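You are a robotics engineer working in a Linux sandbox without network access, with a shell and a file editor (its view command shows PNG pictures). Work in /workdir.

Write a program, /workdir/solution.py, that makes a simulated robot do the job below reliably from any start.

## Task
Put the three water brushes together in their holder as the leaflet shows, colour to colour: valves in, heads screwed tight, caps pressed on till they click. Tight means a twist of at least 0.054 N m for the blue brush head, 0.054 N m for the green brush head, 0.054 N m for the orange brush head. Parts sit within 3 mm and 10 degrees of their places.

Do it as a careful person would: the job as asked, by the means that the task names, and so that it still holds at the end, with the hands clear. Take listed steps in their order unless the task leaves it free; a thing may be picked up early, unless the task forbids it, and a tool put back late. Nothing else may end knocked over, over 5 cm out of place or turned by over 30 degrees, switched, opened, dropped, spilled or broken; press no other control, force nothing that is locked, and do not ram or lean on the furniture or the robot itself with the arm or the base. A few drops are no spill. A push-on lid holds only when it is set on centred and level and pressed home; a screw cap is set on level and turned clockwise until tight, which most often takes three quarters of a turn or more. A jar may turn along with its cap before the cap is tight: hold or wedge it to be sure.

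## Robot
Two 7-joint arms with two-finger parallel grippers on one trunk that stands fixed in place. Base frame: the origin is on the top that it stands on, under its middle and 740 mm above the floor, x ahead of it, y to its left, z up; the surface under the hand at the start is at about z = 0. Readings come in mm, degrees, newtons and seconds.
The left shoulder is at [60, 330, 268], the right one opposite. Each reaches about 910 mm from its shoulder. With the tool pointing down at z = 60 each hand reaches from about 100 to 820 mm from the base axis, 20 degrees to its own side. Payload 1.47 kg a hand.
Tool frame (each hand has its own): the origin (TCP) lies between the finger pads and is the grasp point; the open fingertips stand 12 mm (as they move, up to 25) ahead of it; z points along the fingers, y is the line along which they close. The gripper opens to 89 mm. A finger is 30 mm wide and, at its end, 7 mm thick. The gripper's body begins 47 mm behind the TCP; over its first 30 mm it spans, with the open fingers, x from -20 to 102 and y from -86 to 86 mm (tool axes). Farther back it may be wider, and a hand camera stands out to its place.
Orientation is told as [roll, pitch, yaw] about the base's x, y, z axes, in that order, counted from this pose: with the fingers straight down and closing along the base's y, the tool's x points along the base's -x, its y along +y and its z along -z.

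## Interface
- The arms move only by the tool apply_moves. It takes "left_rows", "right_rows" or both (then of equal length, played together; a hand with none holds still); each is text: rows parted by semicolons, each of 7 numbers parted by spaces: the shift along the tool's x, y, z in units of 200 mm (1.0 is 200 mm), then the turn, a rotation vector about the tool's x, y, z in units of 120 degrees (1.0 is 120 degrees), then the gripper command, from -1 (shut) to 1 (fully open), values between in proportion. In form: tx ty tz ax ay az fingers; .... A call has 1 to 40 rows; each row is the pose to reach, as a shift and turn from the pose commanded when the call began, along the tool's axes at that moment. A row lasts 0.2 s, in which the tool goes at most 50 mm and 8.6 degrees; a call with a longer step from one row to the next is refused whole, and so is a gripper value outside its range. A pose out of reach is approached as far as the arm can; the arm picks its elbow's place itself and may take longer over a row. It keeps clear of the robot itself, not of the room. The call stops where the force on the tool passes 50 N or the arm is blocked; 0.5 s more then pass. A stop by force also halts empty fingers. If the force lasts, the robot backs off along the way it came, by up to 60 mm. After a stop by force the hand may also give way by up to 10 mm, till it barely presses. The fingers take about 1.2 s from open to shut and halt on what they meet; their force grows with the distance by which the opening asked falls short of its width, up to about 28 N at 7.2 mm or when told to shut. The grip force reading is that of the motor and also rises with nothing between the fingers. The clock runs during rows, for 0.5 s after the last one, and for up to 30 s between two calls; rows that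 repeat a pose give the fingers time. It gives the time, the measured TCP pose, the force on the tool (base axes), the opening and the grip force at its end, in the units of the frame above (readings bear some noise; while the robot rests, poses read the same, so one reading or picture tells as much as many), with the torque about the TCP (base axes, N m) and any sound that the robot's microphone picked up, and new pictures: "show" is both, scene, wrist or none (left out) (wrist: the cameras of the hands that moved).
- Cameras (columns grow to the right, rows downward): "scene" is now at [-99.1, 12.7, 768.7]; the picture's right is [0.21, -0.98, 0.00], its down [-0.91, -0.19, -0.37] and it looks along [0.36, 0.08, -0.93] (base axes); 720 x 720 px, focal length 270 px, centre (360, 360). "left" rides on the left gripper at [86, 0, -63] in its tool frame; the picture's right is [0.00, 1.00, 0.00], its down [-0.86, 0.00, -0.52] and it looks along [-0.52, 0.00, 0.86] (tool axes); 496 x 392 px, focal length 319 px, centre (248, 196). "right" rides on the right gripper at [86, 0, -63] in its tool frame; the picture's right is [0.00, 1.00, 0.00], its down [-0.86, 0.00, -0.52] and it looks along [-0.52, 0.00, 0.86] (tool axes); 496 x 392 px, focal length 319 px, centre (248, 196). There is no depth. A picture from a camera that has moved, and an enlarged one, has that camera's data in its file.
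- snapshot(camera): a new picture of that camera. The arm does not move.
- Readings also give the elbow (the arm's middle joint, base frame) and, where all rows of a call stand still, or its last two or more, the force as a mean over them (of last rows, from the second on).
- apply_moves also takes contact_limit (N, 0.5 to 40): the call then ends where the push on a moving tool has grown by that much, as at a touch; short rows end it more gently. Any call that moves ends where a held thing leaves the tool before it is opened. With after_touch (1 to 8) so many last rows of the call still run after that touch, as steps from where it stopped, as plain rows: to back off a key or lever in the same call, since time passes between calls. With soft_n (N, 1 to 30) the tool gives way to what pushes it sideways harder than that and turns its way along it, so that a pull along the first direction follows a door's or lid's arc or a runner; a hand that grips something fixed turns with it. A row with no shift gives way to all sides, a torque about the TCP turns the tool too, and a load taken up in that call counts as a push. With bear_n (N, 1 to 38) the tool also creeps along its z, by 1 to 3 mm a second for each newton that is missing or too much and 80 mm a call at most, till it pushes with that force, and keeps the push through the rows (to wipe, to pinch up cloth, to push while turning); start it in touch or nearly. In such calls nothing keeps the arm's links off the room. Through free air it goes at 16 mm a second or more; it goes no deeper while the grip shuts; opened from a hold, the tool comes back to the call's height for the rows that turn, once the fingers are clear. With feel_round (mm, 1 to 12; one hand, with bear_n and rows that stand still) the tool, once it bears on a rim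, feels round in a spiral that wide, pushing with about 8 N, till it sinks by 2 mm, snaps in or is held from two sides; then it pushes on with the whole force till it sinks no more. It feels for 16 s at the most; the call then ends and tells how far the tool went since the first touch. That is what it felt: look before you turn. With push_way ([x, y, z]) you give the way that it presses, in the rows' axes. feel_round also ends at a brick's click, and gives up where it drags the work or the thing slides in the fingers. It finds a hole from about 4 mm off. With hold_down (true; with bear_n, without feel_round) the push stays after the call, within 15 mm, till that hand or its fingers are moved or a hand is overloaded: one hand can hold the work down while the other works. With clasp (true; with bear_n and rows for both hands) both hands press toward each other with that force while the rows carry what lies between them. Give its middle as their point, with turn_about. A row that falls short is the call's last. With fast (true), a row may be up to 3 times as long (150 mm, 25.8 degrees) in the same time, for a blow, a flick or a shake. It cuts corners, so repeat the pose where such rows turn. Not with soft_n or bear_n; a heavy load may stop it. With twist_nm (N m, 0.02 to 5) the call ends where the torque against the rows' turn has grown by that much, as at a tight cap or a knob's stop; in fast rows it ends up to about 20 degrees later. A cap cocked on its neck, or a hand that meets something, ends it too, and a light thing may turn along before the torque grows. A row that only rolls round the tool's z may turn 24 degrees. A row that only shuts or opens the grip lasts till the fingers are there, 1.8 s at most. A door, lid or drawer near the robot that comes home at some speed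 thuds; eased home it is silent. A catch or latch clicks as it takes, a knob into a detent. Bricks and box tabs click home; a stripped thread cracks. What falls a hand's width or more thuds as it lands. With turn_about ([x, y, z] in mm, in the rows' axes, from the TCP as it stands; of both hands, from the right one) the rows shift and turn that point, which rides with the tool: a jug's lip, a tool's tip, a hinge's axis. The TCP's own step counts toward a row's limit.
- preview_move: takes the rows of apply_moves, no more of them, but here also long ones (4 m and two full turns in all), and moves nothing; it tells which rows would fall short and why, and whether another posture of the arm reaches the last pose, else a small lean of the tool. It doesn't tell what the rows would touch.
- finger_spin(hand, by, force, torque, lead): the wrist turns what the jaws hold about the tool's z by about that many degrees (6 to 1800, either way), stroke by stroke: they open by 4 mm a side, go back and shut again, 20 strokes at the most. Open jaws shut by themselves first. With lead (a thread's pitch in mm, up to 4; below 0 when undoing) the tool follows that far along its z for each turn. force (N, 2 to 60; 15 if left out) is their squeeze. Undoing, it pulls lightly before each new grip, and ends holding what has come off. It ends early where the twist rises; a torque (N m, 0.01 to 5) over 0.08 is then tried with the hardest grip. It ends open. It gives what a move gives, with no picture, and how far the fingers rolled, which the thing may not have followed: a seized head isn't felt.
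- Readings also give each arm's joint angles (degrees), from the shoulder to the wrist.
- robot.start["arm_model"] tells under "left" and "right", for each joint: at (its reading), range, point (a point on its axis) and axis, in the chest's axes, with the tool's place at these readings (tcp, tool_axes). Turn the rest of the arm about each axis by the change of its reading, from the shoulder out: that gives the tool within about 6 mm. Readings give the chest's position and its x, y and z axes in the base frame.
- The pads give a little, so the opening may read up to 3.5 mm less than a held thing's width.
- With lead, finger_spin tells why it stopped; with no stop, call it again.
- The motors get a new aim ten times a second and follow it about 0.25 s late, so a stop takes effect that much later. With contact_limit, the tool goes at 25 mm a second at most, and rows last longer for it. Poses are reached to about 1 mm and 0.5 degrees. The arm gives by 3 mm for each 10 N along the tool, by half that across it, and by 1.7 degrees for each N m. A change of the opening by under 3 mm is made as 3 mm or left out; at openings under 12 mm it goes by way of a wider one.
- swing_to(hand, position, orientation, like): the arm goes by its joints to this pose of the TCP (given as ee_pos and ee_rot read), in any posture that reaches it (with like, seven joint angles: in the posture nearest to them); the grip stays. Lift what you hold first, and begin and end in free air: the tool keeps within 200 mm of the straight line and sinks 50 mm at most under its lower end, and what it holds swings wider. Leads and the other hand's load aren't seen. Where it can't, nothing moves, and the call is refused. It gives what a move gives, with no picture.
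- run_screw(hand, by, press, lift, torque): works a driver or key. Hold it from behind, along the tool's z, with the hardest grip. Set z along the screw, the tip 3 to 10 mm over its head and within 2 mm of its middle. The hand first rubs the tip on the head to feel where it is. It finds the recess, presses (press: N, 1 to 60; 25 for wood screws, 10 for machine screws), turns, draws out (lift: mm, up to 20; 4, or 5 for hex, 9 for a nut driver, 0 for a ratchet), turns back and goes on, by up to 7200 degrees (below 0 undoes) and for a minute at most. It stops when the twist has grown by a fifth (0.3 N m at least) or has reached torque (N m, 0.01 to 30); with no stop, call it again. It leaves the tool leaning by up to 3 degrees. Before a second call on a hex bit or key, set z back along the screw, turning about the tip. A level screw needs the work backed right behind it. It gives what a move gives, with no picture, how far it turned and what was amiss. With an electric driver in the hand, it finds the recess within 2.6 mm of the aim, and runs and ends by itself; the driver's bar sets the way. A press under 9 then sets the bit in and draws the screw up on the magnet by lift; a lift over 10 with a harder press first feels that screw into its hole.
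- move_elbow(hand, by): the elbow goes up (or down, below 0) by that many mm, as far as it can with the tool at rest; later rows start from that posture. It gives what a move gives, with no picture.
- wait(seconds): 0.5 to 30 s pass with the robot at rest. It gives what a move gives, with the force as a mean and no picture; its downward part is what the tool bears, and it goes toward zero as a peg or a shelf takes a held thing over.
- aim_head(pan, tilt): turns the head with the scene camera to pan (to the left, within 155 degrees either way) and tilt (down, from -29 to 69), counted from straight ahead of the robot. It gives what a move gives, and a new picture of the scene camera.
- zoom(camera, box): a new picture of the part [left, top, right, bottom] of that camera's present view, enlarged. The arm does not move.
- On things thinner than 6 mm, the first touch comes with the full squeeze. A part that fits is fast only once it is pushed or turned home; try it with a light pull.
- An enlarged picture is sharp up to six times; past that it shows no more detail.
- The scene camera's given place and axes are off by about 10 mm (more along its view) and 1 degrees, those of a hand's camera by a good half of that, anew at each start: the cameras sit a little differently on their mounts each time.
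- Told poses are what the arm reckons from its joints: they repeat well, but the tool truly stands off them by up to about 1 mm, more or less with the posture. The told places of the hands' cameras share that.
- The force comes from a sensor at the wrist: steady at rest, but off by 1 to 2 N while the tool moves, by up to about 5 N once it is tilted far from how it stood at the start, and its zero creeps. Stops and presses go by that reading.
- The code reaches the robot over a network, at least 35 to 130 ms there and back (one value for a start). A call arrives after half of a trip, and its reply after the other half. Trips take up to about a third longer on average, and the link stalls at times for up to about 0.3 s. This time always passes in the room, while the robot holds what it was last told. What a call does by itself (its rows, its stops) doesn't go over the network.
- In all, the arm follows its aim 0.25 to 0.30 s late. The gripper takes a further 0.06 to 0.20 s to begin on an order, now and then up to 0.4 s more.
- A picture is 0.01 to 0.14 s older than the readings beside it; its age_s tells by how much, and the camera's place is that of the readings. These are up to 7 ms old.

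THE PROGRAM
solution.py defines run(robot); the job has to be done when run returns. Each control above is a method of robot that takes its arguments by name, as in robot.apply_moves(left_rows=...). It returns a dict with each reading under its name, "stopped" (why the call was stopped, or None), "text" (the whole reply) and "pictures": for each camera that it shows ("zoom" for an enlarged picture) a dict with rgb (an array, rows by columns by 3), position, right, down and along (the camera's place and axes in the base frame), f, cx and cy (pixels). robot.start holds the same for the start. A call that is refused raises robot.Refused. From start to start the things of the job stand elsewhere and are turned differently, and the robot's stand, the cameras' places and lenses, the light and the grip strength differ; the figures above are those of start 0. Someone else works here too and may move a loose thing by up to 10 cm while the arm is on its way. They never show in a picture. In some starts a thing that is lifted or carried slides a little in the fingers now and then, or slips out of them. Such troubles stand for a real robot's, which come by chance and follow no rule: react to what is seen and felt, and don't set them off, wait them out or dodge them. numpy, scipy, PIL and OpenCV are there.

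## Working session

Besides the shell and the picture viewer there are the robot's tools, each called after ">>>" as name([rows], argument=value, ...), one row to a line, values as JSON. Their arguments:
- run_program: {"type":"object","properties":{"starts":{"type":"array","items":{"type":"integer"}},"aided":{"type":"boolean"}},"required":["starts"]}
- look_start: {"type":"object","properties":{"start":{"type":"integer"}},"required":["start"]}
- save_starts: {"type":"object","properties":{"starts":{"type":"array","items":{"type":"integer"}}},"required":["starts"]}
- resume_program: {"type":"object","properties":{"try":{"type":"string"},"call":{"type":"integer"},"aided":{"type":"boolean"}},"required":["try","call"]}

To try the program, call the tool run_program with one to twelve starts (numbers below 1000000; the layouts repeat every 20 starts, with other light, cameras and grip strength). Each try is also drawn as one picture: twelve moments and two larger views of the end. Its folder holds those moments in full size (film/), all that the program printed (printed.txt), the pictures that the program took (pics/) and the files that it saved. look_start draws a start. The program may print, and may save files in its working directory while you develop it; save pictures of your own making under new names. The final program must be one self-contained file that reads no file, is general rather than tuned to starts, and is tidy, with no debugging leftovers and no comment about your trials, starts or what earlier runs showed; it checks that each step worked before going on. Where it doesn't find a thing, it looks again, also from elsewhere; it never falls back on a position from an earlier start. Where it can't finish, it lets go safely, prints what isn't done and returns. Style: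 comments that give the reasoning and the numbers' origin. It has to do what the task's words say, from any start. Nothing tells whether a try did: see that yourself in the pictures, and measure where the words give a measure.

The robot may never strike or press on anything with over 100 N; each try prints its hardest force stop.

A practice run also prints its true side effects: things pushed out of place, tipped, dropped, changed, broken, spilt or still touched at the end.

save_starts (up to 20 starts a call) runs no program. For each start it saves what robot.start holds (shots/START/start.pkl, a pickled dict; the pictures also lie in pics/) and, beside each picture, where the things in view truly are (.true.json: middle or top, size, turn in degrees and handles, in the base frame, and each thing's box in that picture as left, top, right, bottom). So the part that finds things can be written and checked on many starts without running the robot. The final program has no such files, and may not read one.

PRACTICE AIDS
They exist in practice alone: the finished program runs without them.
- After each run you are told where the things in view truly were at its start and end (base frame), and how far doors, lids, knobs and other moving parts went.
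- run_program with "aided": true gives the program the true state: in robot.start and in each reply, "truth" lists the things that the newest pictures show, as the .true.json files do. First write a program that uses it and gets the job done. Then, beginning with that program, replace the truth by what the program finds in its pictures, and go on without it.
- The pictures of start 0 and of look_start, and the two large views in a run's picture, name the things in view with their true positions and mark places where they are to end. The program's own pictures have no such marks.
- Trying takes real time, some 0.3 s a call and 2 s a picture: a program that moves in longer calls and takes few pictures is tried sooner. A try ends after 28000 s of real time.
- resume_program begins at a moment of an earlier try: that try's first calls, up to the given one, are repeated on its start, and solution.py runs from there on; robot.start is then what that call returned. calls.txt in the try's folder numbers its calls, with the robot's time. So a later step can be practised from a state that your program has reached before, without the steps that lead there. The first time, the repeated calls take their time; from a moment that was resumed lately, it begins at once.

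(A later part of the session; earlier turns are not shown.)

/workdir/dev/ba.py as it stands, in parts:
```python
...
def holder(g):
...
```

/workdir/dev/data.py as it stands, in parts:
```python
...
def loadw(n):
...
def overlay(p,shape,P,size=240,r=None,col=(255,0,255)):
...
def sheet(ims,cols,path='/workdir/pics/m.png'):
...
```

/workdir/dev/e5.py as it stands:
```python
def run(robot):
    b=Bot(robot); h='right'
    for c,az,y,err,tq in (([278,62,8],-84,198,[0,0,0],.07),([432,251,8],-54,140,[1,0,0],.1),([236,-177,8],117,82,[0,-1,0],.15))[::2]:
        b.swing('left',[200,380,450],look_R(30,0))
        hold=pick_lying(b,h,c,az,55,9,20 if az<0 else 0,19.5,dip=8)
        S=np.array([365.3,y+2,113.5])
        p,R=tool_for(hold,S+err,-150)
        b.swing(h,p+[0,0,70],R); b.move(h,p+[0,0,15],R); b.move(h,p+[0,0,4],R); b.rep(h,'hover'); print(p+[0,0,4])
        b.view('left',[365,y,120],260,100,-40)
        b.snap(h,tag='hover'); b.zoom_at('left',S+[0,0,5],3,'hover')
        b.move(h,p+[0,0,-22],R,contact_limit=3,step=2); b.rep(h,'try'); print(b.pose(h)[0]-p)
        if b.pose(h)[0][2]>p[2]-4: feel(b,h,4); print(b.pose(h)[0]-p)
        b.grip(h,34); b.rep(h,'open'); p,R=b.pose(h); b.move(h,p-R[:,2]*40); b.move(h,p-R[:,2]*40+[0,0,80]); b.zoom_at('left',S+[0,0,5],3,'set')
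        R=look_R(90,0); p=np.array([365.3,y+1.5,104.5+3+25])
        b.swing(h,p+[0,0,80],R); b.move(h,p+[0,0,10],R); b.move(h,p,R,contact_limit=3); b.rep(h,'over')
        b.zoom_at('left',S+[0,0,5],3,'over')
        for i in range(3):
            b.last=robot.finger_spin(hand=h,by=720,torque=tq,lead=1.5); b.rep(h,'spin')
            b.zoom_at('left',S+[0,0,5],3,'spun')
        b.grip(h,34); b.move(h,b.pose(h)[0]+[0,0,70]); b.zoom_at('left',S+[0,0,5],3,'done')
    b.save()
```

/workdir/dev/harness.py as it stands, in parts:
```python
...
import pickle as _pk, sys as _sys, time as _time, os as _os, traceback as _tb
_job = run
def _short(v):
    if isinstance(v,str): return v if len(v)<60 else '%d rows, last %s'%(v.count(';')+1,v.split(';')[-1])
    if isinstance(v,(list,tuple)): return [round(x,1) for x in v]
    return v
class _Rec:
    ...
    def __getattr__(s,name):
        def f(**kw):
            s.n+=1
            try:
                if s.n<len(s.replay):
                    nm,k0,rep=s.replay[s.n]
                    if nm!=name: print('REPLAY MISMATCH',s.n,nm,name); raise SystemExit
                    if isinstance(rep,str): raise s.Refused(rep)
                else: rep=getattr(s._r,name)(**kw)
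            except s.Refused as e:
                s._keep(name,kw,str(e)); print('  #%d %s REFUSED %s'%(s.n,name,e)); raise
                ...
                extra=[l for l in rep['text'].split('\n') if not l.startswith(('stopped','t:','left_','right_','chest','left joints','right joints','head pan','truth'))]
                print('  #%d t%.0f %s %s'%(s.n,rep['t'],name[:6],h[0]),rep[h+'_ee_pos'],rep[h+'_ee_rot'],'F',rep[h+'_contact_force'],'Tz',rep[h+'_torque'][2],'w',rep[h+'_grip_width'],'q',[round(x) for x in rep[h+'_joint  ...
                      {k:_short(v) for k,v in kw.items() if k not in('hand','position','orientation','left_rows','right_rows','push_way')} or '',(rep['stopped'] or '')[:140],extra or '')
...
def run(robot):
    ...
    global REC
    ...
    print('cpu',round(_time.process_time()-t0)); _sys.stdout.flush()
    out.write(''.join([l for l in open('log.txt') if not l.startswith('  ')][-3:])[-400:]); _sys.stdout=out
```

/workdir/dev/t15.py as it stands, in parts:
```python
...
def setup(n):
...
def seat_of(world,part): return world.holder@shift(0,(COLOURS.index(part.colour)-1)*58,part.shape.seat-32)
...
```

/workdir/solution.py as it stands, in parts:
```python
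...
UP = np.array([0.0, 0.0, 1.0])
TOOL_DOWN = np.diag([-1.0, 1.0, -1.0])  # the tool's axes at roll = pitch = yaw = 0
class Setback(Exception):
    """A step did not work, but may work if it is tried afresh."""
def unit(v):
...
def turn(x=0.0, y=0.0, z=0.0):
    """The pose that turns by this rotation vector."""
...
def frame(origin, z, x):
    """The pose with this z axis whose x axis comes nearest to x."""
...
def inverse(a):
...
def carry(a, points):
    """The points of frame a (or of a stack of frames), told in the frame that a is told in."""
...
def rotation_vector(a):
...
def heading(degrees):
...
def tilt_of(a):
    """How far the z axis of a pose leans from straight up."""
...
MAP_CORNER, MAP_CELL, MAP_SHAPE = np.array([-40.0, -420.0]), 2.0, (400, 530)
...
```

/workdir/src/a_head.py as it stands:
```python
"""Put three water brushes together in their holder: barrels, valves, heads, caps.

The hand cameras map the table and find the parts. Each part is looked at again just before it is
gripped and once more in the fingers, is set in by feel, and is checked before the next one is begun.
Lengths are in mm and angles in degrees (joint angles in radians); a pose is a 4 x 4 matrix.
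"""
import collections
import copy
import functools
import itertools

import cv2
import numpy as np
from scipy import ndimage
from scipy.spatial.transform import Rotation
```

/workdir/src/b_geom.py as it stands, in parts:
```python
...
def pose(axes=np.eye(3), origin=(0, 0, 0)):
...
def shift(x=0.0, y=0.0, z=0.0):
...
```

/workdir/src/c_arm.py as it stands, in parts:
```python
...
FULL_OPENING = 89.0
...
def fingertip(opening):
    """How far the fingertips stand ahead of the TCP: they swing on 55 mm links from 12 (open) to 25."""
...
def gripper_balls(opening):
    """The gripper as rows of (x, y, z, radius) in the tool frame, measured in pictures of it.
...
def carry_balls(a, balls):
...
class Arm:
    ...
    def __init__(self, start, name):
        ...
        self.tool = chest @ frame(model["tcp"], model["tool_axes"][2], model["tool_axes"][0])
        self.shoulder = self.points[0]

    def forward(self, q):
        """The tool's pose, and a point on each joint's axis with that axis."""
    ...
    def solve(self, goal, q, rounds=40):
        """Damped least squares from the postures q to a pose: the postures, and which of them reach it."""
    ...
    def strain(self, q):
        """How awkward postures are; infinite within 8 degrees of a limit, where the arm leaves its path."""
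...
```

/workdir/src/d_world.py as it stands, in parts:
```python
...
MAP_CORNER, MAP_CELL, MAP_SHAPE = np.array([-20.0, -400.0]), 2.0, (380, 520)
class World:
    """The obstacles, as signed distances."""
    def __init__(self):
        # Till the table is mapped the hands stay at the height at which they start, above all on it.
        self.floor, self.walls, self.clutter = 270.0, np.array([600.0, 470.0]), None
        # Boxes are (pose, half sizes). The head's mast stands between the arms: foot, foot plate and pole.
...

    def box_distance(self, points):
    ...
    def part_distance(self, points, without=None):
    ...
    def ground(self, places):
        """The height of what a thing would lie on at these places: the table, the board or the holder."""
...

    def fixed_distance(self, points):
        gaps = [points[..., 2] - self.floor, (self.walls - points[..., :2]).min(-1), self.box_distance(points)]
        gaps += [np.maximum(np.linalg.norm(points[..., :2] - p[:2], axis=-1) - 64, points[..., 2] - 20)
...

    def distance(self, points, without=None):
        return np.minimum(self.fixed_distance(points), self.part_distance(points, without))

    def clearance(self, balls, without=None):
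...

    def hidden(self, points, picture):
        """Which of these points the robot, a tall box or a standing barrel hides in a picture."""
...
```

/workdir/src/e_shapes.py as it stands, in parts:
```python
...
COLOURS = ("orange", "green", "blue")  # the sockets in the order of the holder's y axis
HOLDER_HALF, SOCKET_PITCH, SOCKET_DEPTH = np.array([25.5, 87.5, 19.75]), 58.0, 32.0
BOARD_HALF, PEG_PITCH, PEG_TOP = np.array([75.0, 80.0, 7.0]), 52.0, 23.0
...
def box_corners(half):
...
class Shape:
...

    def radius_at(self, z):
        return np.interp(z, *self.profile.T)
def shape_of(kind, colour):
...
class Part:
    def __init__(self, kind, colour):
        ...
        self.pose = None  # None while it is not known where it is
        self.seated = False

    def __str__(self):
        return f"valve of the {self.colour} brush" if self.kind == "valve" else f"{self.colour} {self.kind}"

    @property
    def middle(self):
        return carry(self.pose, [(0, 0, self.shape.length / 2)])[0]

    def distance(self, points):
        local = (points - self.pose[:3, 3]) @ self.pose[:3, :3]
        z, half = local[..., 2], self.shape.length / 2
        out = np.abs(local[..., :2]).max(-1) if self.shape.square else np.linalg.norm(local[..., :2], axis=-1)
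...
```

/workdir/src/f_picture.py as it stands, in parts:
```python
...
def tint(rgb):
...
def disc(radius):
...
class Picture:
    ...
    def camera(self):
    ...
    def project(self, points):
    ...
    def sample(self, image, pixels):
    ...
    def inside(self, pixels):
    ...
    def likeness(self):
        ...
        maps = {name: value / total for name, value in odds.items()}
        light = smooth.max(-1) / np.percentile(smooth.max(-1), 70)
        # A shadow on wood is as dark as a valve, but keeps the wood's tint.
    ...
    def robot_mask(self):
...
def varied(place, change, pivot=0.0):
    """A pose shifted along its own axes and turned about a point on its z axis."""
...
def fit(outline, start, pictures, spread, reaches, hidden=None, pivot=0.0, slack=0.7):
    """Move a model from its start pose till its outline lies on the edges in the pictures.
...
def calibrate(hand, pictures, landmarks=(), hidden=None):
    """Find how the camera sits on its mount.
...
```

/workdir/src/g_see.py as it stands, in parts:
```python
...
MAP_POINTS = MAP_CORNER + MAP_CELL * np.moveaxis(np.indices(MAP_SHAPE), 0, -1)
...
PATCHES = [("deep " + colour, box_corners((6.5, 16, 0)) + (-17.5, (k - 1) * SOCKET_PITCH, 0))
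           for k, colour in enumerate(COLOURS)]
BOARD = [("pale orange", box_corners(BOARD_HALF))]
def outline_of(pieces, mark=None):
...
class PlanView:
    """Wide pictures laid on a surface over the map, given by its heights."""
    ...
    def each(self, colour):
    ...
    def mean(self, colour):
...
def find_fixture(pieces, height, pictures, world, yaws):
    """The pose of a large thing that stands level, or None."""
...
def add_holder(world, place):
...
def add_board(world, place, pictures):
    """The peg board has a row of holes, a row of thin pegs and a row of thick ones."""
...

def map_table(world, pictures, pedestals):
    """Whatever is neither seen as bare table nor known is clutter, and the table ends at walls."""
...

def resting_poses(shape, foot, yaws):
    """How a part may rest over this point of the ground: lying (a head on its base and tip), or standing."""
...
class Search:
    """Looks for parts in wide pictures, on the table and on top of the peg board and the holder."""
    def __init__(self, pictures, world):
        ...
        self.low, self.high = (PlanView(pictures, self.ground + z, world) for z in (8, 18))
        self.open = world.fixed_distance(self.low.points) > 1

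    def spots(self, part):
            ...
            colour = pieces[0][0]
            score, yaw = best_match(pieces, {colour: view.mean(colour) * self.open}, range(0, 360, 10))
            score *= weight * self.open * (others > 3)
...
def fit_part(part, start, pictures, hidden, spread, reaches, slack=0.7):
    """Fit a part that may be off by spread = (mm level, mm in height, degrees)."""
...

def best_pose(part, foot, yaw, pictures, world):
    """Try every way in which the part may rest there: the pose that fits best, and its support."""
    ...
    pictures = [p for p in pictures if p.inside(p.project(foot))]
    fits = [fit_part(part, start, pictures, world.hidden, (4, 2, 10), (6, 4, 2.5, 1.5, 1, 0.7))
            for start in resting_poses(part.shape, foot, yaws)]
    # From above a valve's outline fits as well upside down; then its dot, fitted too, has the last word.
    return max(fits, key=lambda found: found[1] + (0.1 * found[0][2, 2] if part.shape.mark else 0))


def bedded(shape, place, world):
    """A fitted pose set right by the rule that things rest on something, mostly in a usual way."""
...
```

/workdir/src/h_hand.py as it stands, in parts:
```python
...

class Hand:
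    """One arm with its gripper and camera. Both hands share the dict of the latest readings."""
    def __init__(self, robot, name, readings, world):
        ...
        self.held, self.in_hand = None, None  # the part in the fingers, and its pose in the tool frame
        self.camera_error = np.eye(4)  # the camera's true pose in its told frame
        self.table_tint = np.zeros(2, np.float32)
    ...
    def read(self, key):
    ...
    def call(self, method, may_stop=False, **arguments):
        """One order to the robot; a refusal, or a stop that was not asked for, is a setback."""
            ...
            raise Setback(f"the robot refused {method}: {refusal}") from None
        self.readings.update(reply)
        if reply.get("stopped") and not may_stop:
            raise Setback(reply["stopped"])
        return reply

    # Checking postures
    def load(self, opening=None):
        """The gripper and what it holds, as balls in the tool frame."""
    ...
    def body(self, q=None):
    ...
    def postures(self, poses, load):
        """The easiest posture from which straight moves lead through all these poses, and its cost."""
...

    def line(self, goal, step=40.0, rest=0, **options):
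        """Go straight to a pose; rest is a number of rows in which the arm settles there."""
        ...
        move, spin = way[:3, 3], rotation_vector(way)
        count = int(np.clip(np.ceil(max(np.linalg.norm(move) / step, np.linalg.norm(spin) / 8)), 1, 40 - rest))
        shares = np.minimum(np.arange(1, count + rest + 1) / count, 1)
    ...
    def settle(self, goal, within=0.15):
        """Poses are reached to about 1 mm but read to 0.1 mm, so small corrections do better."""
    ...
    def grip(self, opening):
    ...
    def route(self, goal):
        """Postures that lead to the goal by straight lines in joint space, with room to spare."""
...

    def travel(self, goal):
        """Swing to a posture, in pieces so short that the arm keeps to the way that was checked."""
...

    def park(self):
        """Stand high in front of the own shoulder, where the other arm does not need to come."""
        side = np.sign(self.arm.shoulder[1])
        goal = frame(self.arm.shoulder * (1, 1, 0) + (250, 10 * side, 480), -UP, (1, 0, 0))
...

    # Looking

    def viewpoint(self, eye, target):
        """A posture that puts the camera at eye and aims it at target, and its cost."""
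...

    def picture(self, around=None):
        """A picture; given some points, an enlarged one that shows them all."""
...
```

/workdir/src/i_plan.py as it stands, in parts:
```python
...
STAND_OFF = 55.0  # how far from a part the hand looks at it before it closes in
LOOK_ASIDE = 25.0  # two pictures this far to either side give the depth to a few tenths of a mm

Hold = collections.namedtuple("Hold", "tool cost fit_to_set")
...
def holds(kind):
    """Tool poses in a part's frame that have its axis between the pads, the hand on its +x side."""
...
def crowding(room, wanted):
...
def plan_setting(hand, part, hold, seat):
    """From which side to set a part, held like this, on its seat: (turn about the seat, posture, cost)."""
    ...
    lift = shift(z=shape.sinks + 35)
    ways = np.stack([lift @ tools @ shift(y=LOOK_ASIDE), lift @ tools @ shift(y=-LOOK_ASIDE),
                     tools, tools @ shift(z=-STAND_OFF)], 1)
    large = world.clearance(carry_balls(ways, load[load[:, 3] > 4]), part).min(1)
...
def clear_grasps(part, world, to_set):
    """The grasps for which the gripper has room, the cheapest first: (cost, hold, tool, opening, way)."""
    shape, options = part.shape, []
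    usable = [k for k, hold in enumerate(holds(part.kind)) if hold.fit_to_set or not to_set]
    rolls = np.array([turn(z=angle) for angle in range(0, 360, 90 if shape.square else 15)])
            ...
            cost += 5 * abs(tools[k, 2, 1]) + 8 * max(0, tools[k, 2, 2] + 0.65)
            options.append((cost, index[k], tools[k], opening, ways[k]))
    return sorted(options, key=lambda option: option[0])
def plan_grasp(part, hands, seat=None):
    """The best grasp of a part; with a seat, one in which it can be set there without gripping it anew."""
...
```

```bash
cd /workdir; cat > dev/t16.py <<'E'
exec(open('/workdir/dev/t15.py').read().split("if __name__")[0])
world,hands=setup(0); part=world.parts[0]; print(part.pose,world.holder[:3,3])
def nm(t): return f"{np.degrees(np.arccos(-t[2,2])):.0f}{'+' if t[2,0]<=0 else '-'}"
for k,h in enumerate(holds('barrel')):
    if h.fit_to_set and h.tool[2,3]>50 and np.degrees(np.arccos(-h.tool[2,2]))>25 and k//6%3==0:
        print(k,nm(h.tool),h.tool[:3,3],round(h.cost,1),[round(plan_setting(x,part,h.tool,seat_of(world,part))[2],1) for x in hands],end=' | ')
print()
seen=set()
for c,k,tool,op,way in clear_grasps(part,world,True):
    key=nm(holds('barrel')[k].tool)
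    if key in seen: continue
    seen.add(key); print(key,round(c,1),[round(x.postures([shift(*55*way)@tool,tool],gripper_balls(op))[1],1) for x in hands])
ims=[]
for n,i in((5,6),(6,6),(6,8),(6,10),(7,4),(10,3),(10,6),(13,3),(15,10)):
    world,H,W,Z,T=loadw(n); P,keep,log=pickle.load(open(f'/tmp/q{n}.pkl','rb')); j=[0,1,2,9,10,11,3,4,5,6,7,8][i]
    ims.append(overlay(Z[keep[j][0]],shape_of(*P[j][:2]),P[j][2],r=200,size=280))
sheet(ims,5)
E
python dev/t16.py
```

```text
[[  0.     0.25   0.97 264.83]
 [  0.    -0.97   0.25 235.48]
 [  1.     0.     0.     7.5 ]
 [  0.     0.     0.     1.  ]] [265.26  90.53  39.7 ]
75 30+ [18.6   0.   60.52] 0.4 [np.float64(0.0), np.float64(0.0)] | 76 30+ [18.6   0.   73.76] 0.5 [np.float64(0.0), np.float64(0.0)] | 77 30+ [18.6  0.  87. ] 0.6 [np.float64(0.0), np.float64(0.0)] | 93 30- [18.6   0.   60.52] 1.5 [np.float64(0.2), np.float64(0.0)] | 94 30- [18.6   0.   73.76] 1.5 [np.float64(0.2), np.float64(0.0)] | 95 30- [18.6  0.  87. ] 1.5 [np.float64(0.1), np.float64(0.0)] | 111 45+ [21.15  0.   56.62] 0.1 [inf, inf] | 112 45+ [21.15  0.   69.86] 0.2 [np.float64(0.0), np.float64(0.2)] | 113 45+ [21.15  0.   83.1 ] 0.3 [np.float64(0.0), np.float64(0.0)] | 129 45- [21.15  0.   56.62] 1.5 [inf, inf] | 130 45- [21.15  0.   69.86] 1.5 [np.float64(1.5), np.float64(0.7)] | 131 45- [21.15  0.   83.1 ] 1.5 [np.float64(1.5), np.float64(0.7)] | 147 60+ [22.05  0.   54.12] 0.0 [inf, inf] | 148 60+ [22.05  0.   67.36] 0.1 [inf, inf] | 149 60+ [22.05  0.   80.6 ] 0.1 [np.float64(0.1), np.float64(1.9)] | 165 60- [22.05  0.   54.12] 1.4 [inf, inf] | 166 60- [22.05  0.   67.36] 1.4 [np.float64(2.6), np.float64(2.3)] | 167 60- [22.05  0.   80.6 ] 1.5 [np.float64(2.5), np.float64(2.0)] | 183 75+ [21.23  0.   59.62] 0.0 [inf, inf] | 184 75+ [21.23  0.   72.86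] 0.0 [inf, inf] | 185 75+ [21.23  0.   86.1 ] 0.0 [inf, inf] | 201 75- [21.23  0.   59.62] 1.3 [inf, inf] | 202 75- [21.23  0.   72.86] 1.3 [inf, inf] | 203 75- [21.23  0.   86.1 ] 1.4 [np.float64(2.9), inf] | 219 90+ [18.74  0.   57.92] 0.2 [inf, inf] | 220 90+ [18.74  0.   71.16] 0.1 [inf, inf] | 221 90+ [18.74  0.   84.4 ] 0.0 [inf, inf] | 237 90- [18.74  0.   57.92] 1.1 [inf, inf] | 238 90- [18.74  0.   71.16] 1.2 [inf, inf] | 239 90- [18.74  0.   84.4 ] 1.2 [inf, inf] | 252 105+ [21.23  0.   65.1 ] 0.4 [inf, inf] | 253 105+ [21.23  0.   51.86] 0.6 [inf, inf] | 270 105- [21.23  0.   65.1 ] 0.9 [inf, inf] | 271 105- [21.23  0.   51.86] 0.8 [inf, inf] | 
90+ 0.1 [np.float64(1.6), np.float64(0.0)]
75+ 0.1 [np.float64(1.3), np.float64(0.0)]
60+ 0.1 [np.float64(2.8), np.float64(0.9)]
105+ 0.4 [inf, np.float64(0.0)]
105- 0.4 [inf, np.float64(0.2)]
90- 0.9 [np.float64(2.3), np.float64(0.0)]
```

View /workdir/pics/m.png

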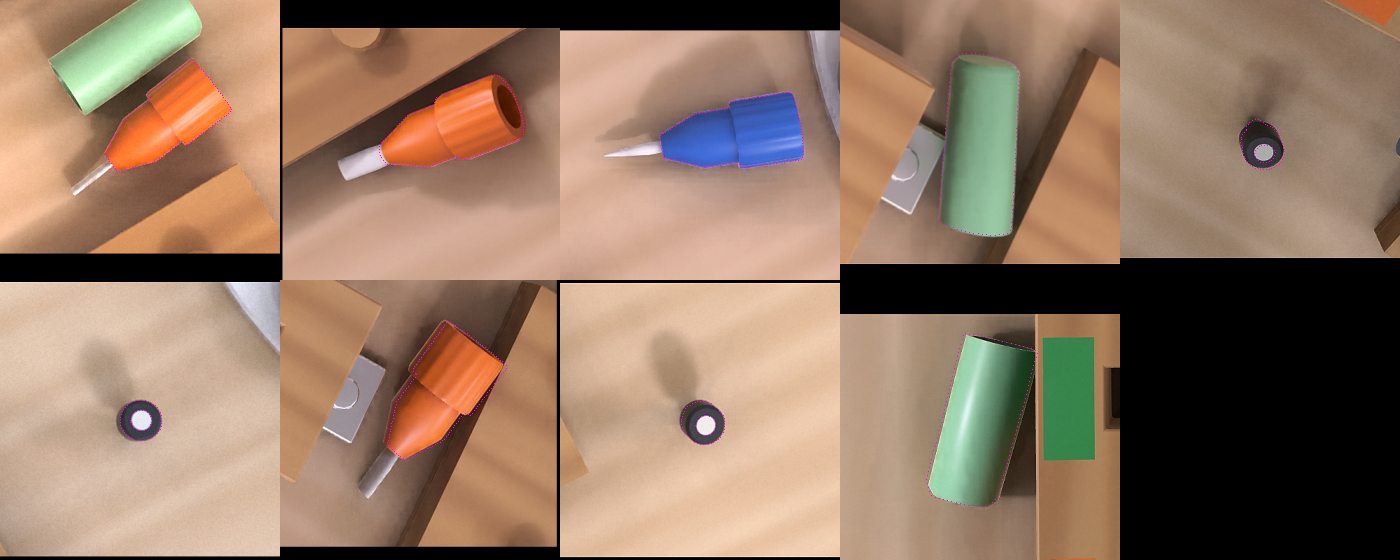

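```bash
cd /workdir; cat > dev/t17.py <<'E'
exec(open('/workdir/dev/t15.py').read().split("if __name__")[0])
ims=[]
for n,i in((7,4),(10,3),(13,3),(6,8)):
    world,hands=setup(n); part=world.parts[i]; m=part.middle[None]
    print(n,part,m,world.fixed_distance(m+[0,0,30]),world.box_distance(m),world.part_distance(m,part),len(clear_grasps(part,world,False)),part.pose[:3].round(2).tolist())
    im=np.dstack([(world.clutter<0)*120]*3).astype(np.uint8); c=((m[0,:2]-MAP_CORNER)/MAP_CELL).astype(int); cv2.circle(im,(int(c[1]),int(c[0])),4,(0,255,0),1); ims.append(im[::-1,::-1])
sheet(ims,2)
E
python dev/t17.py
```

```text
7 valve of the green brush [[233.35  12.84   9.08]] [39.08] [51.75] [-2.96] 0 [[-0.87, -0.49, 0.0, 233.35], [0.49, -0.87, 0.0, 12.84], [0.0, 0.0, 1.0, 0.08]]
10 valve of the orange brush [[ 360.79 -210.31    9.28]] [39.28] [54.77] [-3.] 0 [[-0.17, 0.98, 0.04, 360.44], [-0.97, -0.17, 0.15, -211.63], [0.15, -0.01, 0.99, 0.39]]
13 valve of the orange brush [[ 267.43 -191.71    9.08]] [39.08] [37.51] [-2.99] 0 [[0.73, -0.68, 0.0, 267.43], [0.68, 0.73, 0.0, -191.71], [0.0, 0.0, 1.0, 0.08]]
6 blue head [[ 375.91 -219.53    8.19]] [18.31] [65.12] [111.91] 0 [[0.05, 0.93, 0.37, 365.83], [0.13, -0.37, 0.92, -244.83], [0.99, 0.0, -0.14, 11.98]]
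```

View /workdir/pics/m.png

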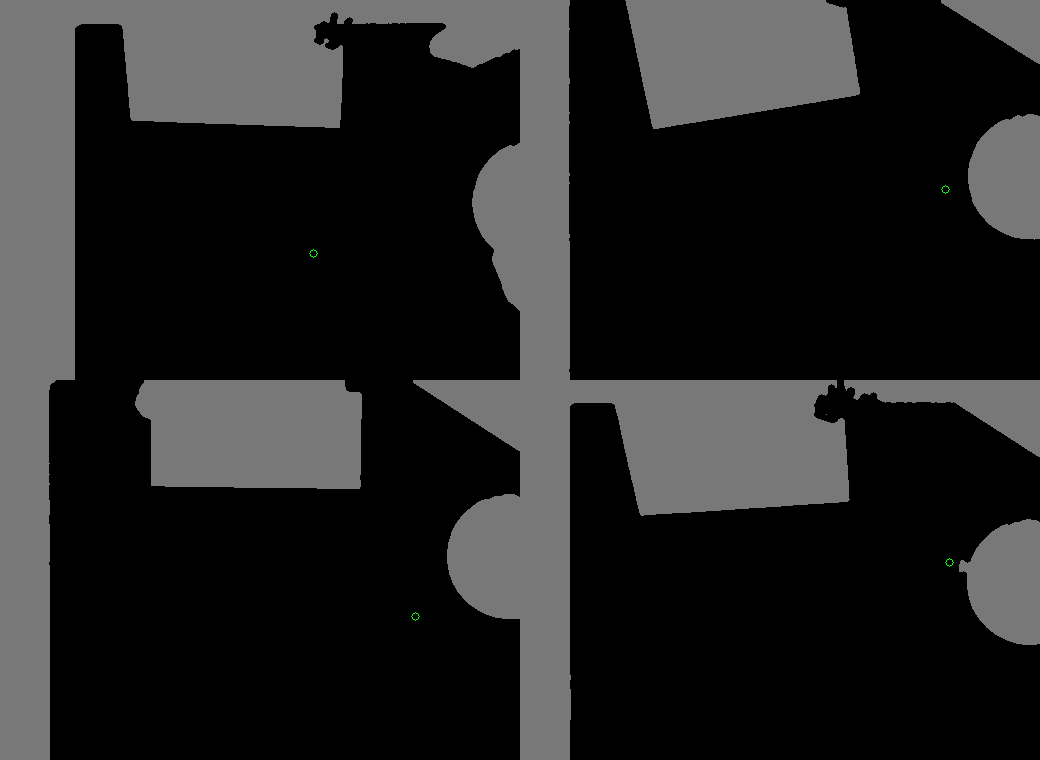

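```bash
cd /workdir; python - <<'E'
s=open('src/d_world.py').read()
a=s.index('    def hidden(')
s=s[:a]+'''    def blocked(self, points, eye, brush=None):
        """Which points a tall box or a standing brush (other than the one of this colour) hides from an eye."""
        boxes = [box for name, box in self.boxes.items() if name in ("foot", "plate", "pole", "holder", "board")]
        boxes += [(part.pose @ shift(z=part.shape.length / 2), (10, 10, part.shape.length / 2))
                  for part in self.parts if part.seated and part.colour != brush]
        ends = points + 3 * unit(eye - points)  # a point on a box's own face is not hidden by it
        blocked = np.zeros(len(points), bool)
        for place, half in boxes:
            first, way = (eye - place[:3, 3]) @ place[:3, :3], (ends - eye) @ place[:3, :3] + 1e-9
            crossings = np.stack([(-np.array(half) - first) / way, (half - first) / way])
            blocked |= np.maximum(crossings.min(0).max(-1), 0) < np.minimum(crossings.max(0).min(-1), 1)
        return blocked

    def hidden(self, points, picture, brush=None):
        columns, rows = np.clip(picture.project(points), 0, picture.size - 1).round().astype(int).T
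        return (picture.robot_mask[rows, columns] > 0) | self.blocked(points, picture.camera[:3, 3], brush)

    def seat(self, part):
        """Where a part belongs, with the x axis of the holder."""
        return self.holder @ shift(0, (COLOURS.index(part.colour) - 1) * SOCKET_PITCH, part.shape.seat - SOCKET_DEPTH)
'''
open('src/d_world.py','w').write(s)

s=open('src/f_picture.py').read().replace("np.percentile(smooth.max(-1), 70)","np.percentile(smooth.max(-1), 78)")
open('src/f_picture.py','w').write(s)

s=open('src/g_see.py').read()
a=s.index('def map_table'); b=s.index('def resting_poses')
s=s[:a]+'''def map_table(world, pictures):
    """Where the pictures show bare table; it ends at the walls."""
    bare = np.any([cv2.blur(value, (3, 3)) > 0.6 for value in PlanView(pictures, 0, world).each("table")], 0)
    labels, _ = ndimage.label(cv2.morphologyEx(bare.astype(np.uint8), cv2.MORPH_OPEN, disc(6 / MAP_CELL)))
    world.bare = labels == np.bincount(labels[labels > 0]).argmax()
    for axis in (0, 1):
        world.walls[axis] = MAP_CORNER[axis] + MAP_CELL * np.flatnonzero(world.bare.sum(1 - axis) > 15).max()
    world.floor = 0.0
    map_clutter(world)


def map_clutter(world):
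    """Whatever is neither bare table nor known is clutter, unless it is as small as a loose part."""
    points = np.dstack([MAP_POINTS, np.full(MAP_SHAPE, 8.0)])
    known = world.bare | (world.box_distance(points) < 25) | (world.part_distance(points) < 5)
    for pedestal in world.pedestals:
        known |= np.linalg.norm(MAP_POINTS - pedestal[:2], axis=-1) < 90
    clutter = cv2.morphologyEx((~known).astype(np.uint8), cv2.MORPH_OPEN, disc(26 / MAP_CELL))
    clutter = cv2.dilate(clutter, disc(16 / MAP_CELL)).astype(bool) & ~known  # gives back the rounded corners
    world.bare |= known & (world.part_distance(points) < 5)
    world.clutter = MAP_CELL * (ndimage.distance_transform_edt(~clutter) - ndimage.distance_transform_edt(clutter))


'''+s[b:]
s=s.replace('''        self.open = world.fixed_distance(self.low.points) > 1
''','''        # A part that lies close by clutter is at first taken for a piece of it, so its fringe counts half.
        fringe = (world.clutter > -18) & (world.clutter < 5) & ((world.walls - MAP_POINTS).min(-1) > 5)
        self.open = np.maximum(world.fixed_distance(self.low.points) > 1, 0.5 * fringe).astype(np.float32)
''').replace("view.mean(colour) * self.open}","view.mean(colour) * (self.open > 0)}")
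s=s.replace('''def best_pose(part, foot, yaw, pictures, world):''','''def best_pose(part, foot, yaw, pictures, world, slack=0.7):''').replace("(6, 4, 2.5, 1.5, 1, 0.7))","(6, 4, 2.5, 1.5, 1, 0.7), slack)")
open('src/g_see.py','w').write(s)
s=open('src/d_world.py').read()
s=s.replace("self.floor, self.walls, self.clutter = 270.0, np.array([600.0, 470.0]), None","self.floor, self.walls = 270.0, np.array([600.0, 470.0])\n        self.bare, self.clutter = None, None  # maps: where the table is bare, and the distance from clutter")
open('src/d_world.py','w').write(s)

s=open('src/e_shapes.py').read()
s=s.replace("        self.seated = False\n","        self.seated = False\n        self.failures = 0\n")
s=s.replace('''    def distance(self, points):''','''    @property
    def yaw(self):
        return np.degrees(np.arctan2(self.pose[1, 2], self.pose[0, 2]))

    def distance(self, points):''')
s=s.replace('''    def radius_at(self, z):''','''    def bounds(self, margin, low=0.0, high=np.inf):
        """The corners of a box round a stretch of the part."""
        high = min(high, self.length)
        return box_corners(np.add((self.radius, self.radius, (high - low) / 2), margin)) + (low + high) / 2 * UP

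    def radius_at(self, z):''')
open('src/e_shapes.py','w').write(s)

s=open('src/h_hand.py').read()
s=s.replace('''        self.camera_error = np.eye(4)''','''        self.way_out = None  # the pose to go back to while the fingers are down between things
        self.camera_error = np.eye(4)''')
s=s.replace('''        self.readings.update(reply)
''','''        self.readings.update(reply)
        if self.held is not None and self.opening < 2 * self.held.shape.radius - 4.5:  # the pads give 3.5 mm
            part, self.held = self.held, None
            raise Setback(f"the {part} has slipped out of the fingers")
''')
a=s.index('    def travel('); b=s.index('    # Looking')
s=s[:a]+'''    def raised(self, q):
        """The posture straight above this one from which the arm can swing: 30 mm clear, or as clear as may be."""
        tools = np.array([shift(z=z) for z in range(0, 150, 20)]) @ self.arm.forward(q[None])[0][0]
        postures, reached = self.arm.solve(tools, np.tile(q, (len(tools), 1)), rounds=12)
        room = self.room(postures)
        open_way = np.cumprod(reached & np.isfinite(self.arm.strain(postures)) & (room > min(room[0], 8) - 2)) > 0
        return postures[np.where(open_way, np.minimum(room, 30), -np.inf).argmax()] if open_way.any() else q

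    def back_out(self):
        goal, self.way_out = self.way_out, None
        if goal is not None:
            self.line(goal, step=12)

    def travel(self, goal):
        """Rise, swing over a posture in pieces so short that the arm keeps to the way checked, and sink to it."""
        self.back_out()
        self.glide(self.raised(self.q))
        for via in self.route(self.raised(goal)):
            change = np.abs(via - self.q) * (1, 1, 1, 1, 1, 1, 0.4)
            if change.max() < 0.01:
                continue
            for q in np.linspace(self.q, via, 2 + int(change.max() / 1.1))[1:]:
                tool = self.arm.forward(q[None])[0][0]
                angles = Rotation.from_matrix(tool[:3, :3] @ TOOL_DOWN).as_euler("xyz", degrees=True)
                self.call("swing_to", hand=self.name, position=tool[:3, 3].tolist(),
                          orientation=angles.tolist(), like=np.degrees(q).tolist())
        self.glide(goal)

    def glide(self, q):
        tool = self.arm.forward(q[None])[0][0]
        if np.linalg.norm(tool[:3, 3] - self.tool[:3, 3]) > 8:
            self.line(tool, step=25)

    def park(self):
        if np.abs(self.q - self.home).max() > 0.2:
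            self.travel(self.home)

    def go_to(self, posture, opening=None):
        """Travel there once the other arm is out of the way; an empty hand sets its opening while in free air."""
        self.other.park()
        if opening is not None and abs(opening - self.order) > 0.5:
            self.back_out()
            self.glide(self.raised(self.q))
            self.grip(opening)
        self.travel(posture)

'''+s[b:]
s=s.replace('''    def picture(self, around=None):''','''    def look_both_ways(self, around):
        """Enlarged pictures from either side of where the hand is, as far as there is room; it ends there again."""
        middle, pictures = self.tool, []
        for side in (1, -1):
            tools = middle @ np.array([shift(y=side * LOOK_ASIDE * share) for share in (0, 1 / 3, 2 / 3, 1)])
            postures, reached = self.arm.solve(tools, np.tile(self.q, (4, 1)), rounds=6)
            free = np.cumprod((reached & (self.room(postures) > 4))[1:]).sum()
            self.line(tools[free], step=25, rest=1)
            pictures.append(self.picture(around))
        self.line(middle, step=25)
        return pictures

    def picture(self, around=None):''')
s=s.replace('''class Hand:''','''LOOK_ASIDE = 25.0  # two pictures from this far to either side give the depth to a few tenths of a mm


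class Hand:''')
open('src/h_hand.py','w').write(s)
s=open('src/i_plan.py').read()
s=s.replace("LOOK_ASIDE = 25.0  # two pictures this far to either side give the depth to a few tenths of a mm\n","")
s=s.replace('''    ways = np.stack([lift @ tools @ shift(y=LOOK_ASIDE), lift @ tools @ shift(y=-LOOK_ASIDE),
                     tools, tools @ shift(z=-STAND_OFF)], 1)''','''    ways = np.stack([lift @ tools, tools, tools @ shift(z=-STAND_OFF / 2), tools @ shift(z=-STAND_OFF)], 1)''')
s=s.replace('''            options.append((cost, index[k]''','''            cost += chance.uniform(0, 2 * part.failures)  # what has failed is not tried in just the same way
            options.append((cost, index[k]''')
s=s.replace('''    shape, options = part.shape, []
    usable''','''    shape, options, chance = part.shape, [], np.random.default_rng(part.failures)
    usable''')
s+='''

@contextlib.contextmanager
def imagined(part, place):
    """Plan as if a part were somewhere else."""
    real, part.pose = part.pose, place
    try:
        yield
    finally:
        part.pose = real


def plan_putting_aside(hand, part, hands):
    """Where to put a held part so that it can be gripped well: (its pose there, posture)."""
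    world, shape, hold = hand.world, part.shape, inverse(hand.in_hand)
    spots = np.array([(x, y, 0.0) for x in range(130, 500, 25) for y in range(-200, 450, 25)])
    # Free table at hand height is wanted, and some way off the holder, where the brushes will stand.
    space = np.minimum(world.distance(spots + 8 * UP, part, floor=False),
                       np.linalg.norm((spots - world.holder[:3, 3]) * (1, 0.6, 0), axis=1) - 55)
    merit = np.minimum(space, 100) - 0.05 * np.linalg.norm(spots - hand.tool[:3, 3], axis=1)
    upright = part.kind == "valve" and hold[2, 2] < -0.45
    load, options = gripper_balls(2 * shape.radius + 10), []
    for _ in range(5):
        foot = spots[merit.argmax()]
        merit[np.linalg.norm(spots - foot, axis=1) < 60] = -np.inf
        for yaw in range(0, 360, 45):
            place = resting_poses(shape, foot, [yaw])[1 if upright else 0]
            # Pads that reach past the part would meet the table first; the part then falls the last bit.
            place = shift(z=max(0, 1 - (carry_balls(place @ hold, load) @ (0, 0, 1, -1)).min())) @ place
            tools = [shift(z=STAND_OFF) @ place @ hold, place @ hold]
            room = world.clearance(carry_balls(shift(z=10) @ place @ hold, load), part)
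            if room > 8 and world.distance(carry(place, shape.balls[:, :3]), part, floor=False).min() > 30:
                posture, cost = hand.postures(tools, load)
                if posture is not None:
                    options.append((cost + 0.15 * np.abs(posture - hand.q).sum(), foot, yaw, place, posture))
        good = []
        for cost, foot, yaw, place, posture in sorted(options, key=lambda option: option[0])[:5]:
            with imagined(part, resting_poses(shape, foot, [yaw])[1 if upright else 0]):
                grasp = plan_grasp(part, hands, world.seat(part))
            if grasp is not None:
                good.append((grasp.cost + cost / 2, place, posture))
                if good[-1][0] < 2.5:
                    break
        if good:
            return min(good, key=lambda option: option[0])[1:]
        options = []
    raise Setback(f"there is no free place for the {part}")


def finger_room(shape, place, world, part):
    """How much room there is for the fingers on both sides of a lying part, at its best spot."""
    spots = np.linspace(shape.grip[0] + 4, shape.grip[1] - 4, 5)
    probes = [[(up, side * (shape.radius + out), z + along) for side in (-1, 1) for along in (-10, 0, 10)
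               for up, out in ((0, 5), (22, 9))] for z in spots]
    return world.distance(carry(place, probes), part, floor=False).min(1).max()


def plan_drag(part, hands):
    """How to draw a part out of a tight place with the shut fingertips on top of it.

    Drawn along its axis the part follows the fingers; drawn across, a round part rolls half as far.
    Gives the hand, its posture, the tool's pose on the part, the stroke, and the part's pose after it.
    """
    world, shape = hands[0].world, part.shape
    along = heading(part.yaw)
    across, load, options = np.cross(UP, along), gripper_balls(0), []
    crest = carry(part.pose, [np.mean(shape.grip) * UP])[0] + shape.radius * UP
    balls = carry_balls(part.pose, shape.balls)
    now = world.clearance(balls + (0, 0, 4, 0), part)
    for forth, aside in itertools.product((0, -20, 20, -40, 40), (0, -6, 6, -12, 12, -18, 18)):
        move = forth * along + aside * across
        path = [balls + (*(move * share + 4 * UP), 0) for share in (0.25, 0.5, 0.75, 1)]
        if not move.any() or world.clearance(np.vstack(path), part) < min(now, 1) - 0.5:
            continue
        gain = min(finger_room(shape, shift(*move) @ part.pose, world, part), 12) - 0.04 * np.linalg.norm(move)
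        rolled = 0 if shape.square else aside
        stroke = move + rolled * across
        for side, offset in itertools.product((1, -1), (0, -4, 4, -8, 8, -11, 11)):
            # The tips' end face is flat for 12 mm to either side; the part must stay under it while it rolls.
            if abs(offset + rolled) <= 11:
                tool = frame(crest + offset * across + fingertip(0) * UP, -UP, side * across)
                tools = np.array([shift(*stroke * share) @ tool for share in (0, 0.5, 1)])
                room = world.clearance(carry_balls(tools, load), part).min()
                if room > 1.5:
                    options.append((crowding(room, 5) + abs(offset + rolled / 2) / 20 - gain, tool, stroke, move))
    for _, tool, stroke, move in sorted(options, key=lambda option: option[0])[:30]:
        for hand in sorted(hands, key=lambda one: np.linalg.norm(one.arm.shoulder - crest)):
            posture, _ = hand.postures([shift(z=STAND_OFF) @ tool, tool, shift(*stroke) @ tool], load)
            if posture is not None:
                return hand, posture, tool, stroke, shift(*move) @ part.pose
    raise Setback(f"the fingers cannot get at the {part}")
'''
open('src/i_plan.py','w').write(s)
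s=open('src/a_head.py').read().replace("import copy\n","import contextlib\nimport copy\n"); open('src/a_head.py','w').write(s)
s=open('src/d_world.py').read()
s=s.replace('''    def fixed_distance(self, points):
        gaps = [points[..., 2] - self.floor, (self.walls - points[..., :2]).min(-1), self.box_distance(points)]''','''    def fixed_distance(self, points):
        gaps = [(self.walls - points[..., :2]).min(-1), self.box_distance(points)]''')
s=s.replace('''    def distance(self, points, without=None):
        return np.minimum(self.fixed_distance(points), self.part_distance(points, without))
''','''    def distance(self, points, without=None, floor=True):
        gaps = np.minimum(self.fixed_distance(points), self.part_distance(points, without))
        return np.minimum(gaps, points[..., 2] - self.floor) if floor else gaps
''')
open('src/d_world.py','w').write(s)
E
cat > src/j_scout.py <<'E'

# ---------------------------------------------------------------------------------------------------
# Going round to look
# ---------------------------------------------------------------------------------------------------

# Where a camera stands (x, y, z) and the places (x, y) that it is aimed at. The first round covers the
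# table within the arms' reach twice over; the second looks from nearer the robot and from the sides.
ROUNDS = ([((x, y, 410), [(440, y), (210, y)]) for x, y in ((380, 340), (370, 170), (370, 30), (380, -140))],
          [((x, y, 360), [(x + 190, y), (x - 60, y + aside)])
           for x, y, aside in ((290, 420, 20), (230, 210, 0), (230, 20, 0), (260, -200, -60))])
SEEN = 0.5  # a part that is there has 0.6 or more of its outline on edges, one that is not below 0.45


class Scout:
    """Keeps the map of the table and the poses of the loose parts up to date."""

    def __init__(self, world, hands):
        self.world, self.hands = world, hands

    def by_reach(self, point):
        """The hands, the one on that side first. The work lies about 100 mm left of the robot's middle."""
        return self.hands if point[1] > 100 else self.hands[::-1]

    def wide_pictures(self, stations):
        pictures = []
        for eye, aims in stations:
            hand = self.by_reach(eye)[0]
            for aim in aims:
                posture, _ = hand.viewpoint(np.array(eye, float), (*aim, 0))
                if posture is not None:
                    hand.go_to(posture, FULL_OPENING)
                    pictures.append(hand.picture())
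        return pictures

    def set_up(self, pictures):
        """Learn the table's tint and the cameras' true places, and find the holder."""
        world, own = self.world, [[p for p in pictures if p.hand is hand] for hand in self.hands]
        table = np.dstack([MAP_POINTS, np.zeros(MAP_SHAPE)])[50:210:4, 75:435:4]  # mostly bare, near the robot
        for hand, some in zip(self.hands, own):
            hand.table_tint = np.median(np.vstack([tint(p.sample(p.rgb, p.project(table)))[p.inside(p.project(table))]
                                                   for p in some]), 0)
            calibrate(hand, some)
        holder = find_fixture(PATCHES, 2 * HOLDER_HALF[2], pictures, world, range(0, 360, 6))
        if holder is not None:
            add_holder(world, holder)
            board = find_fixture(BOARD, BOARD_HALF[2], pictures, world, range(0, 180, 6))
            landmarks = [(outline_of(PATCHES), holder)] + [(outline_of(BOARD), board)] * (board is not None)
            for hand, some in zip(self.hands, own):
                calibrate(hand, some, landmarks, world.hidden)
            add_holder(world, find_fixture(PATCHES, 2 * HOLDER_HALF[2], pictures, world, range(0, 360, 6)))

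    def survey(self, wanted):
        """Map the table, check the known parts and find the lost ones; look from elsewhere for the wanted ones."""
        world, pictures = self.world, []
        for stations in ROUNDS:
            pictures += self.wide_pictures(stations)
            if world.holder is None:
                self.set_up(pictures)
            if world.holder is None:
                continue
            world.boxes = {name: box for name, box in world.boxes.items() if not name.startswith(("board", "peg"))}
            board = find_fixture(BOARD, BOARD_HALF[2], pictures, world, range(0, 180, 6))
            if board is not None:
                add_board(world, board, pictures)
            for part in world.parts:
                if part.pose is not None and not part.seated:
                    if fit_part(part, part.pose, pictures, world.hidden, (1, 1, 2), (2.5, 1.5))[1] < SEEN:
                        part.pose = None
            map_table(world, pictures)
            self.find_lost(Search(pictures, world))
            map_clutter(world)
            if all(part.pose is not None for part in wanted):
                return
        raise Setback("the holder is not to be seen" if world.holder is None else
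                      "not to be seen: " + ", ".join(str(part) for part in wanted if part.pose is None))

    def find_lost(self, search):
        """Give each lost part its likeliest place, then go and look closely; if it is not there, try the next."""
        held, choices = [hand.held for hand in self.hands], {}
        lost = [part for part in self.world.parts if part.pose is None and part not in held]
        for part in sorted(lost, key=lambda one: one.kind == "valve"):  # other parts have dark spots too
            choices[part] = []
            for score, foot, yaw in search.spots(part):
                place, support = best_pose(part, foot, yaw, search.pictures, self.world)
                choices[part].append((support + score / 2, place))
                if support > 0.7 and score > 0.55:
                    break
            choices[part].sort(key=lambda choice: -choice[0])
            part.pose = choices[part][0][1] if choices[part] else None
        for part in sorted((one for one in lost if one.pose is not None), key=lambda one: -one.middle[1]):
            if self.inspect(part):
                continue
            first = carry(choices[part][0][1], [part.shape.length / 2 * UP])[0]
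            for _, foot, yaw in [spot for spot in search.spots(part) if np.linalg.norm(spot[1] - first) > 20][:4]:
                part.pose, support = best_pose(part, foot, yaw, search.pictures, self.world)
                if support > 0.3 and self.inspect(part):
                    break
                part.pose = None

    def close_picture(self, middle, reach, azimuth, brush=None):
        """An enlarged picture of what lies within reach of a point, from aslant if that view is free."""
        options = []
        probes = middle + box_corners((0.4 * reach, 0.4 * reach, 0))
        for hand, (swing, rise) in itertools.product(self.by_reach(middle),
                                                     ((40, 55), (-40, 55), (0, 62), (40, 72), (-40, 72), (0, 85))):
            eye = middle + 260 * unit(heading(azimuth + swing) + UP * np.tan(np.radians(rise)))
            posture, cost = hand.viewpoint(eye, middle)
            options.append((cost + 8 * self.world.blocked(probes, eye, brush).mean(), hand, posture))
            if options[-1][0] < 3:
                break
        _, hand, posture = min(options, key=lambda option: option[0])
        if posture is None:
            raise Setback("no camera can be brought near")
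        hand.go_to(posture, FULL_OPENING)
        return hand.picture(middle + reach * np.vstack([np.eye(3), -np.eye(3)]))

    def inspect(self, part, doubt=0.0):
        """Look at a part from both ends and set its pose right; forget it if it is not within doubt mm of there."""
        world, middle, yaw = self.world, part.middle, part.yaw
        pictures = [self.close_picture(middle, part.shape.length / 2 + 14 + doubt, yaw + side) for side in (0, 180)]
        feet = [middle] + [middle + doubt * heading(angle) for angle in range(0, 360, 60) if doubt]
        fits = [fit_part(part, part.pose, pictures, world.hidden, (3, 2, 8), (4, 2.5, 1.5, 1, 0.7))]
        for foot in feet:
            fits.append(best_pose(part, np.r_[foot[:2], world.ground(foot[:2])], yaw, pictures, world))
            if fits[-1][1] > 0.75:
                break
        place, support = likeliest(part, fits)
        part.pose = bedded(part.shape, place, world) if support > SEEN else None
        return support > SEEN
E
python - <<'E'
s=open('/workdir/src/g_see.py').read()
s=s.replace('''    # From above a valve's outline fits as well upside down; then its dot, fitted too, has the last word.
    return max(fits, key=lambda found: found[1] + (0.1 * found[0][2, 2] if part.shape.mark else 0))
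''','''    return likeliest(part, fits)
''')
s=s.replace('''def best_pose(''','''def likeliest(part, fits):
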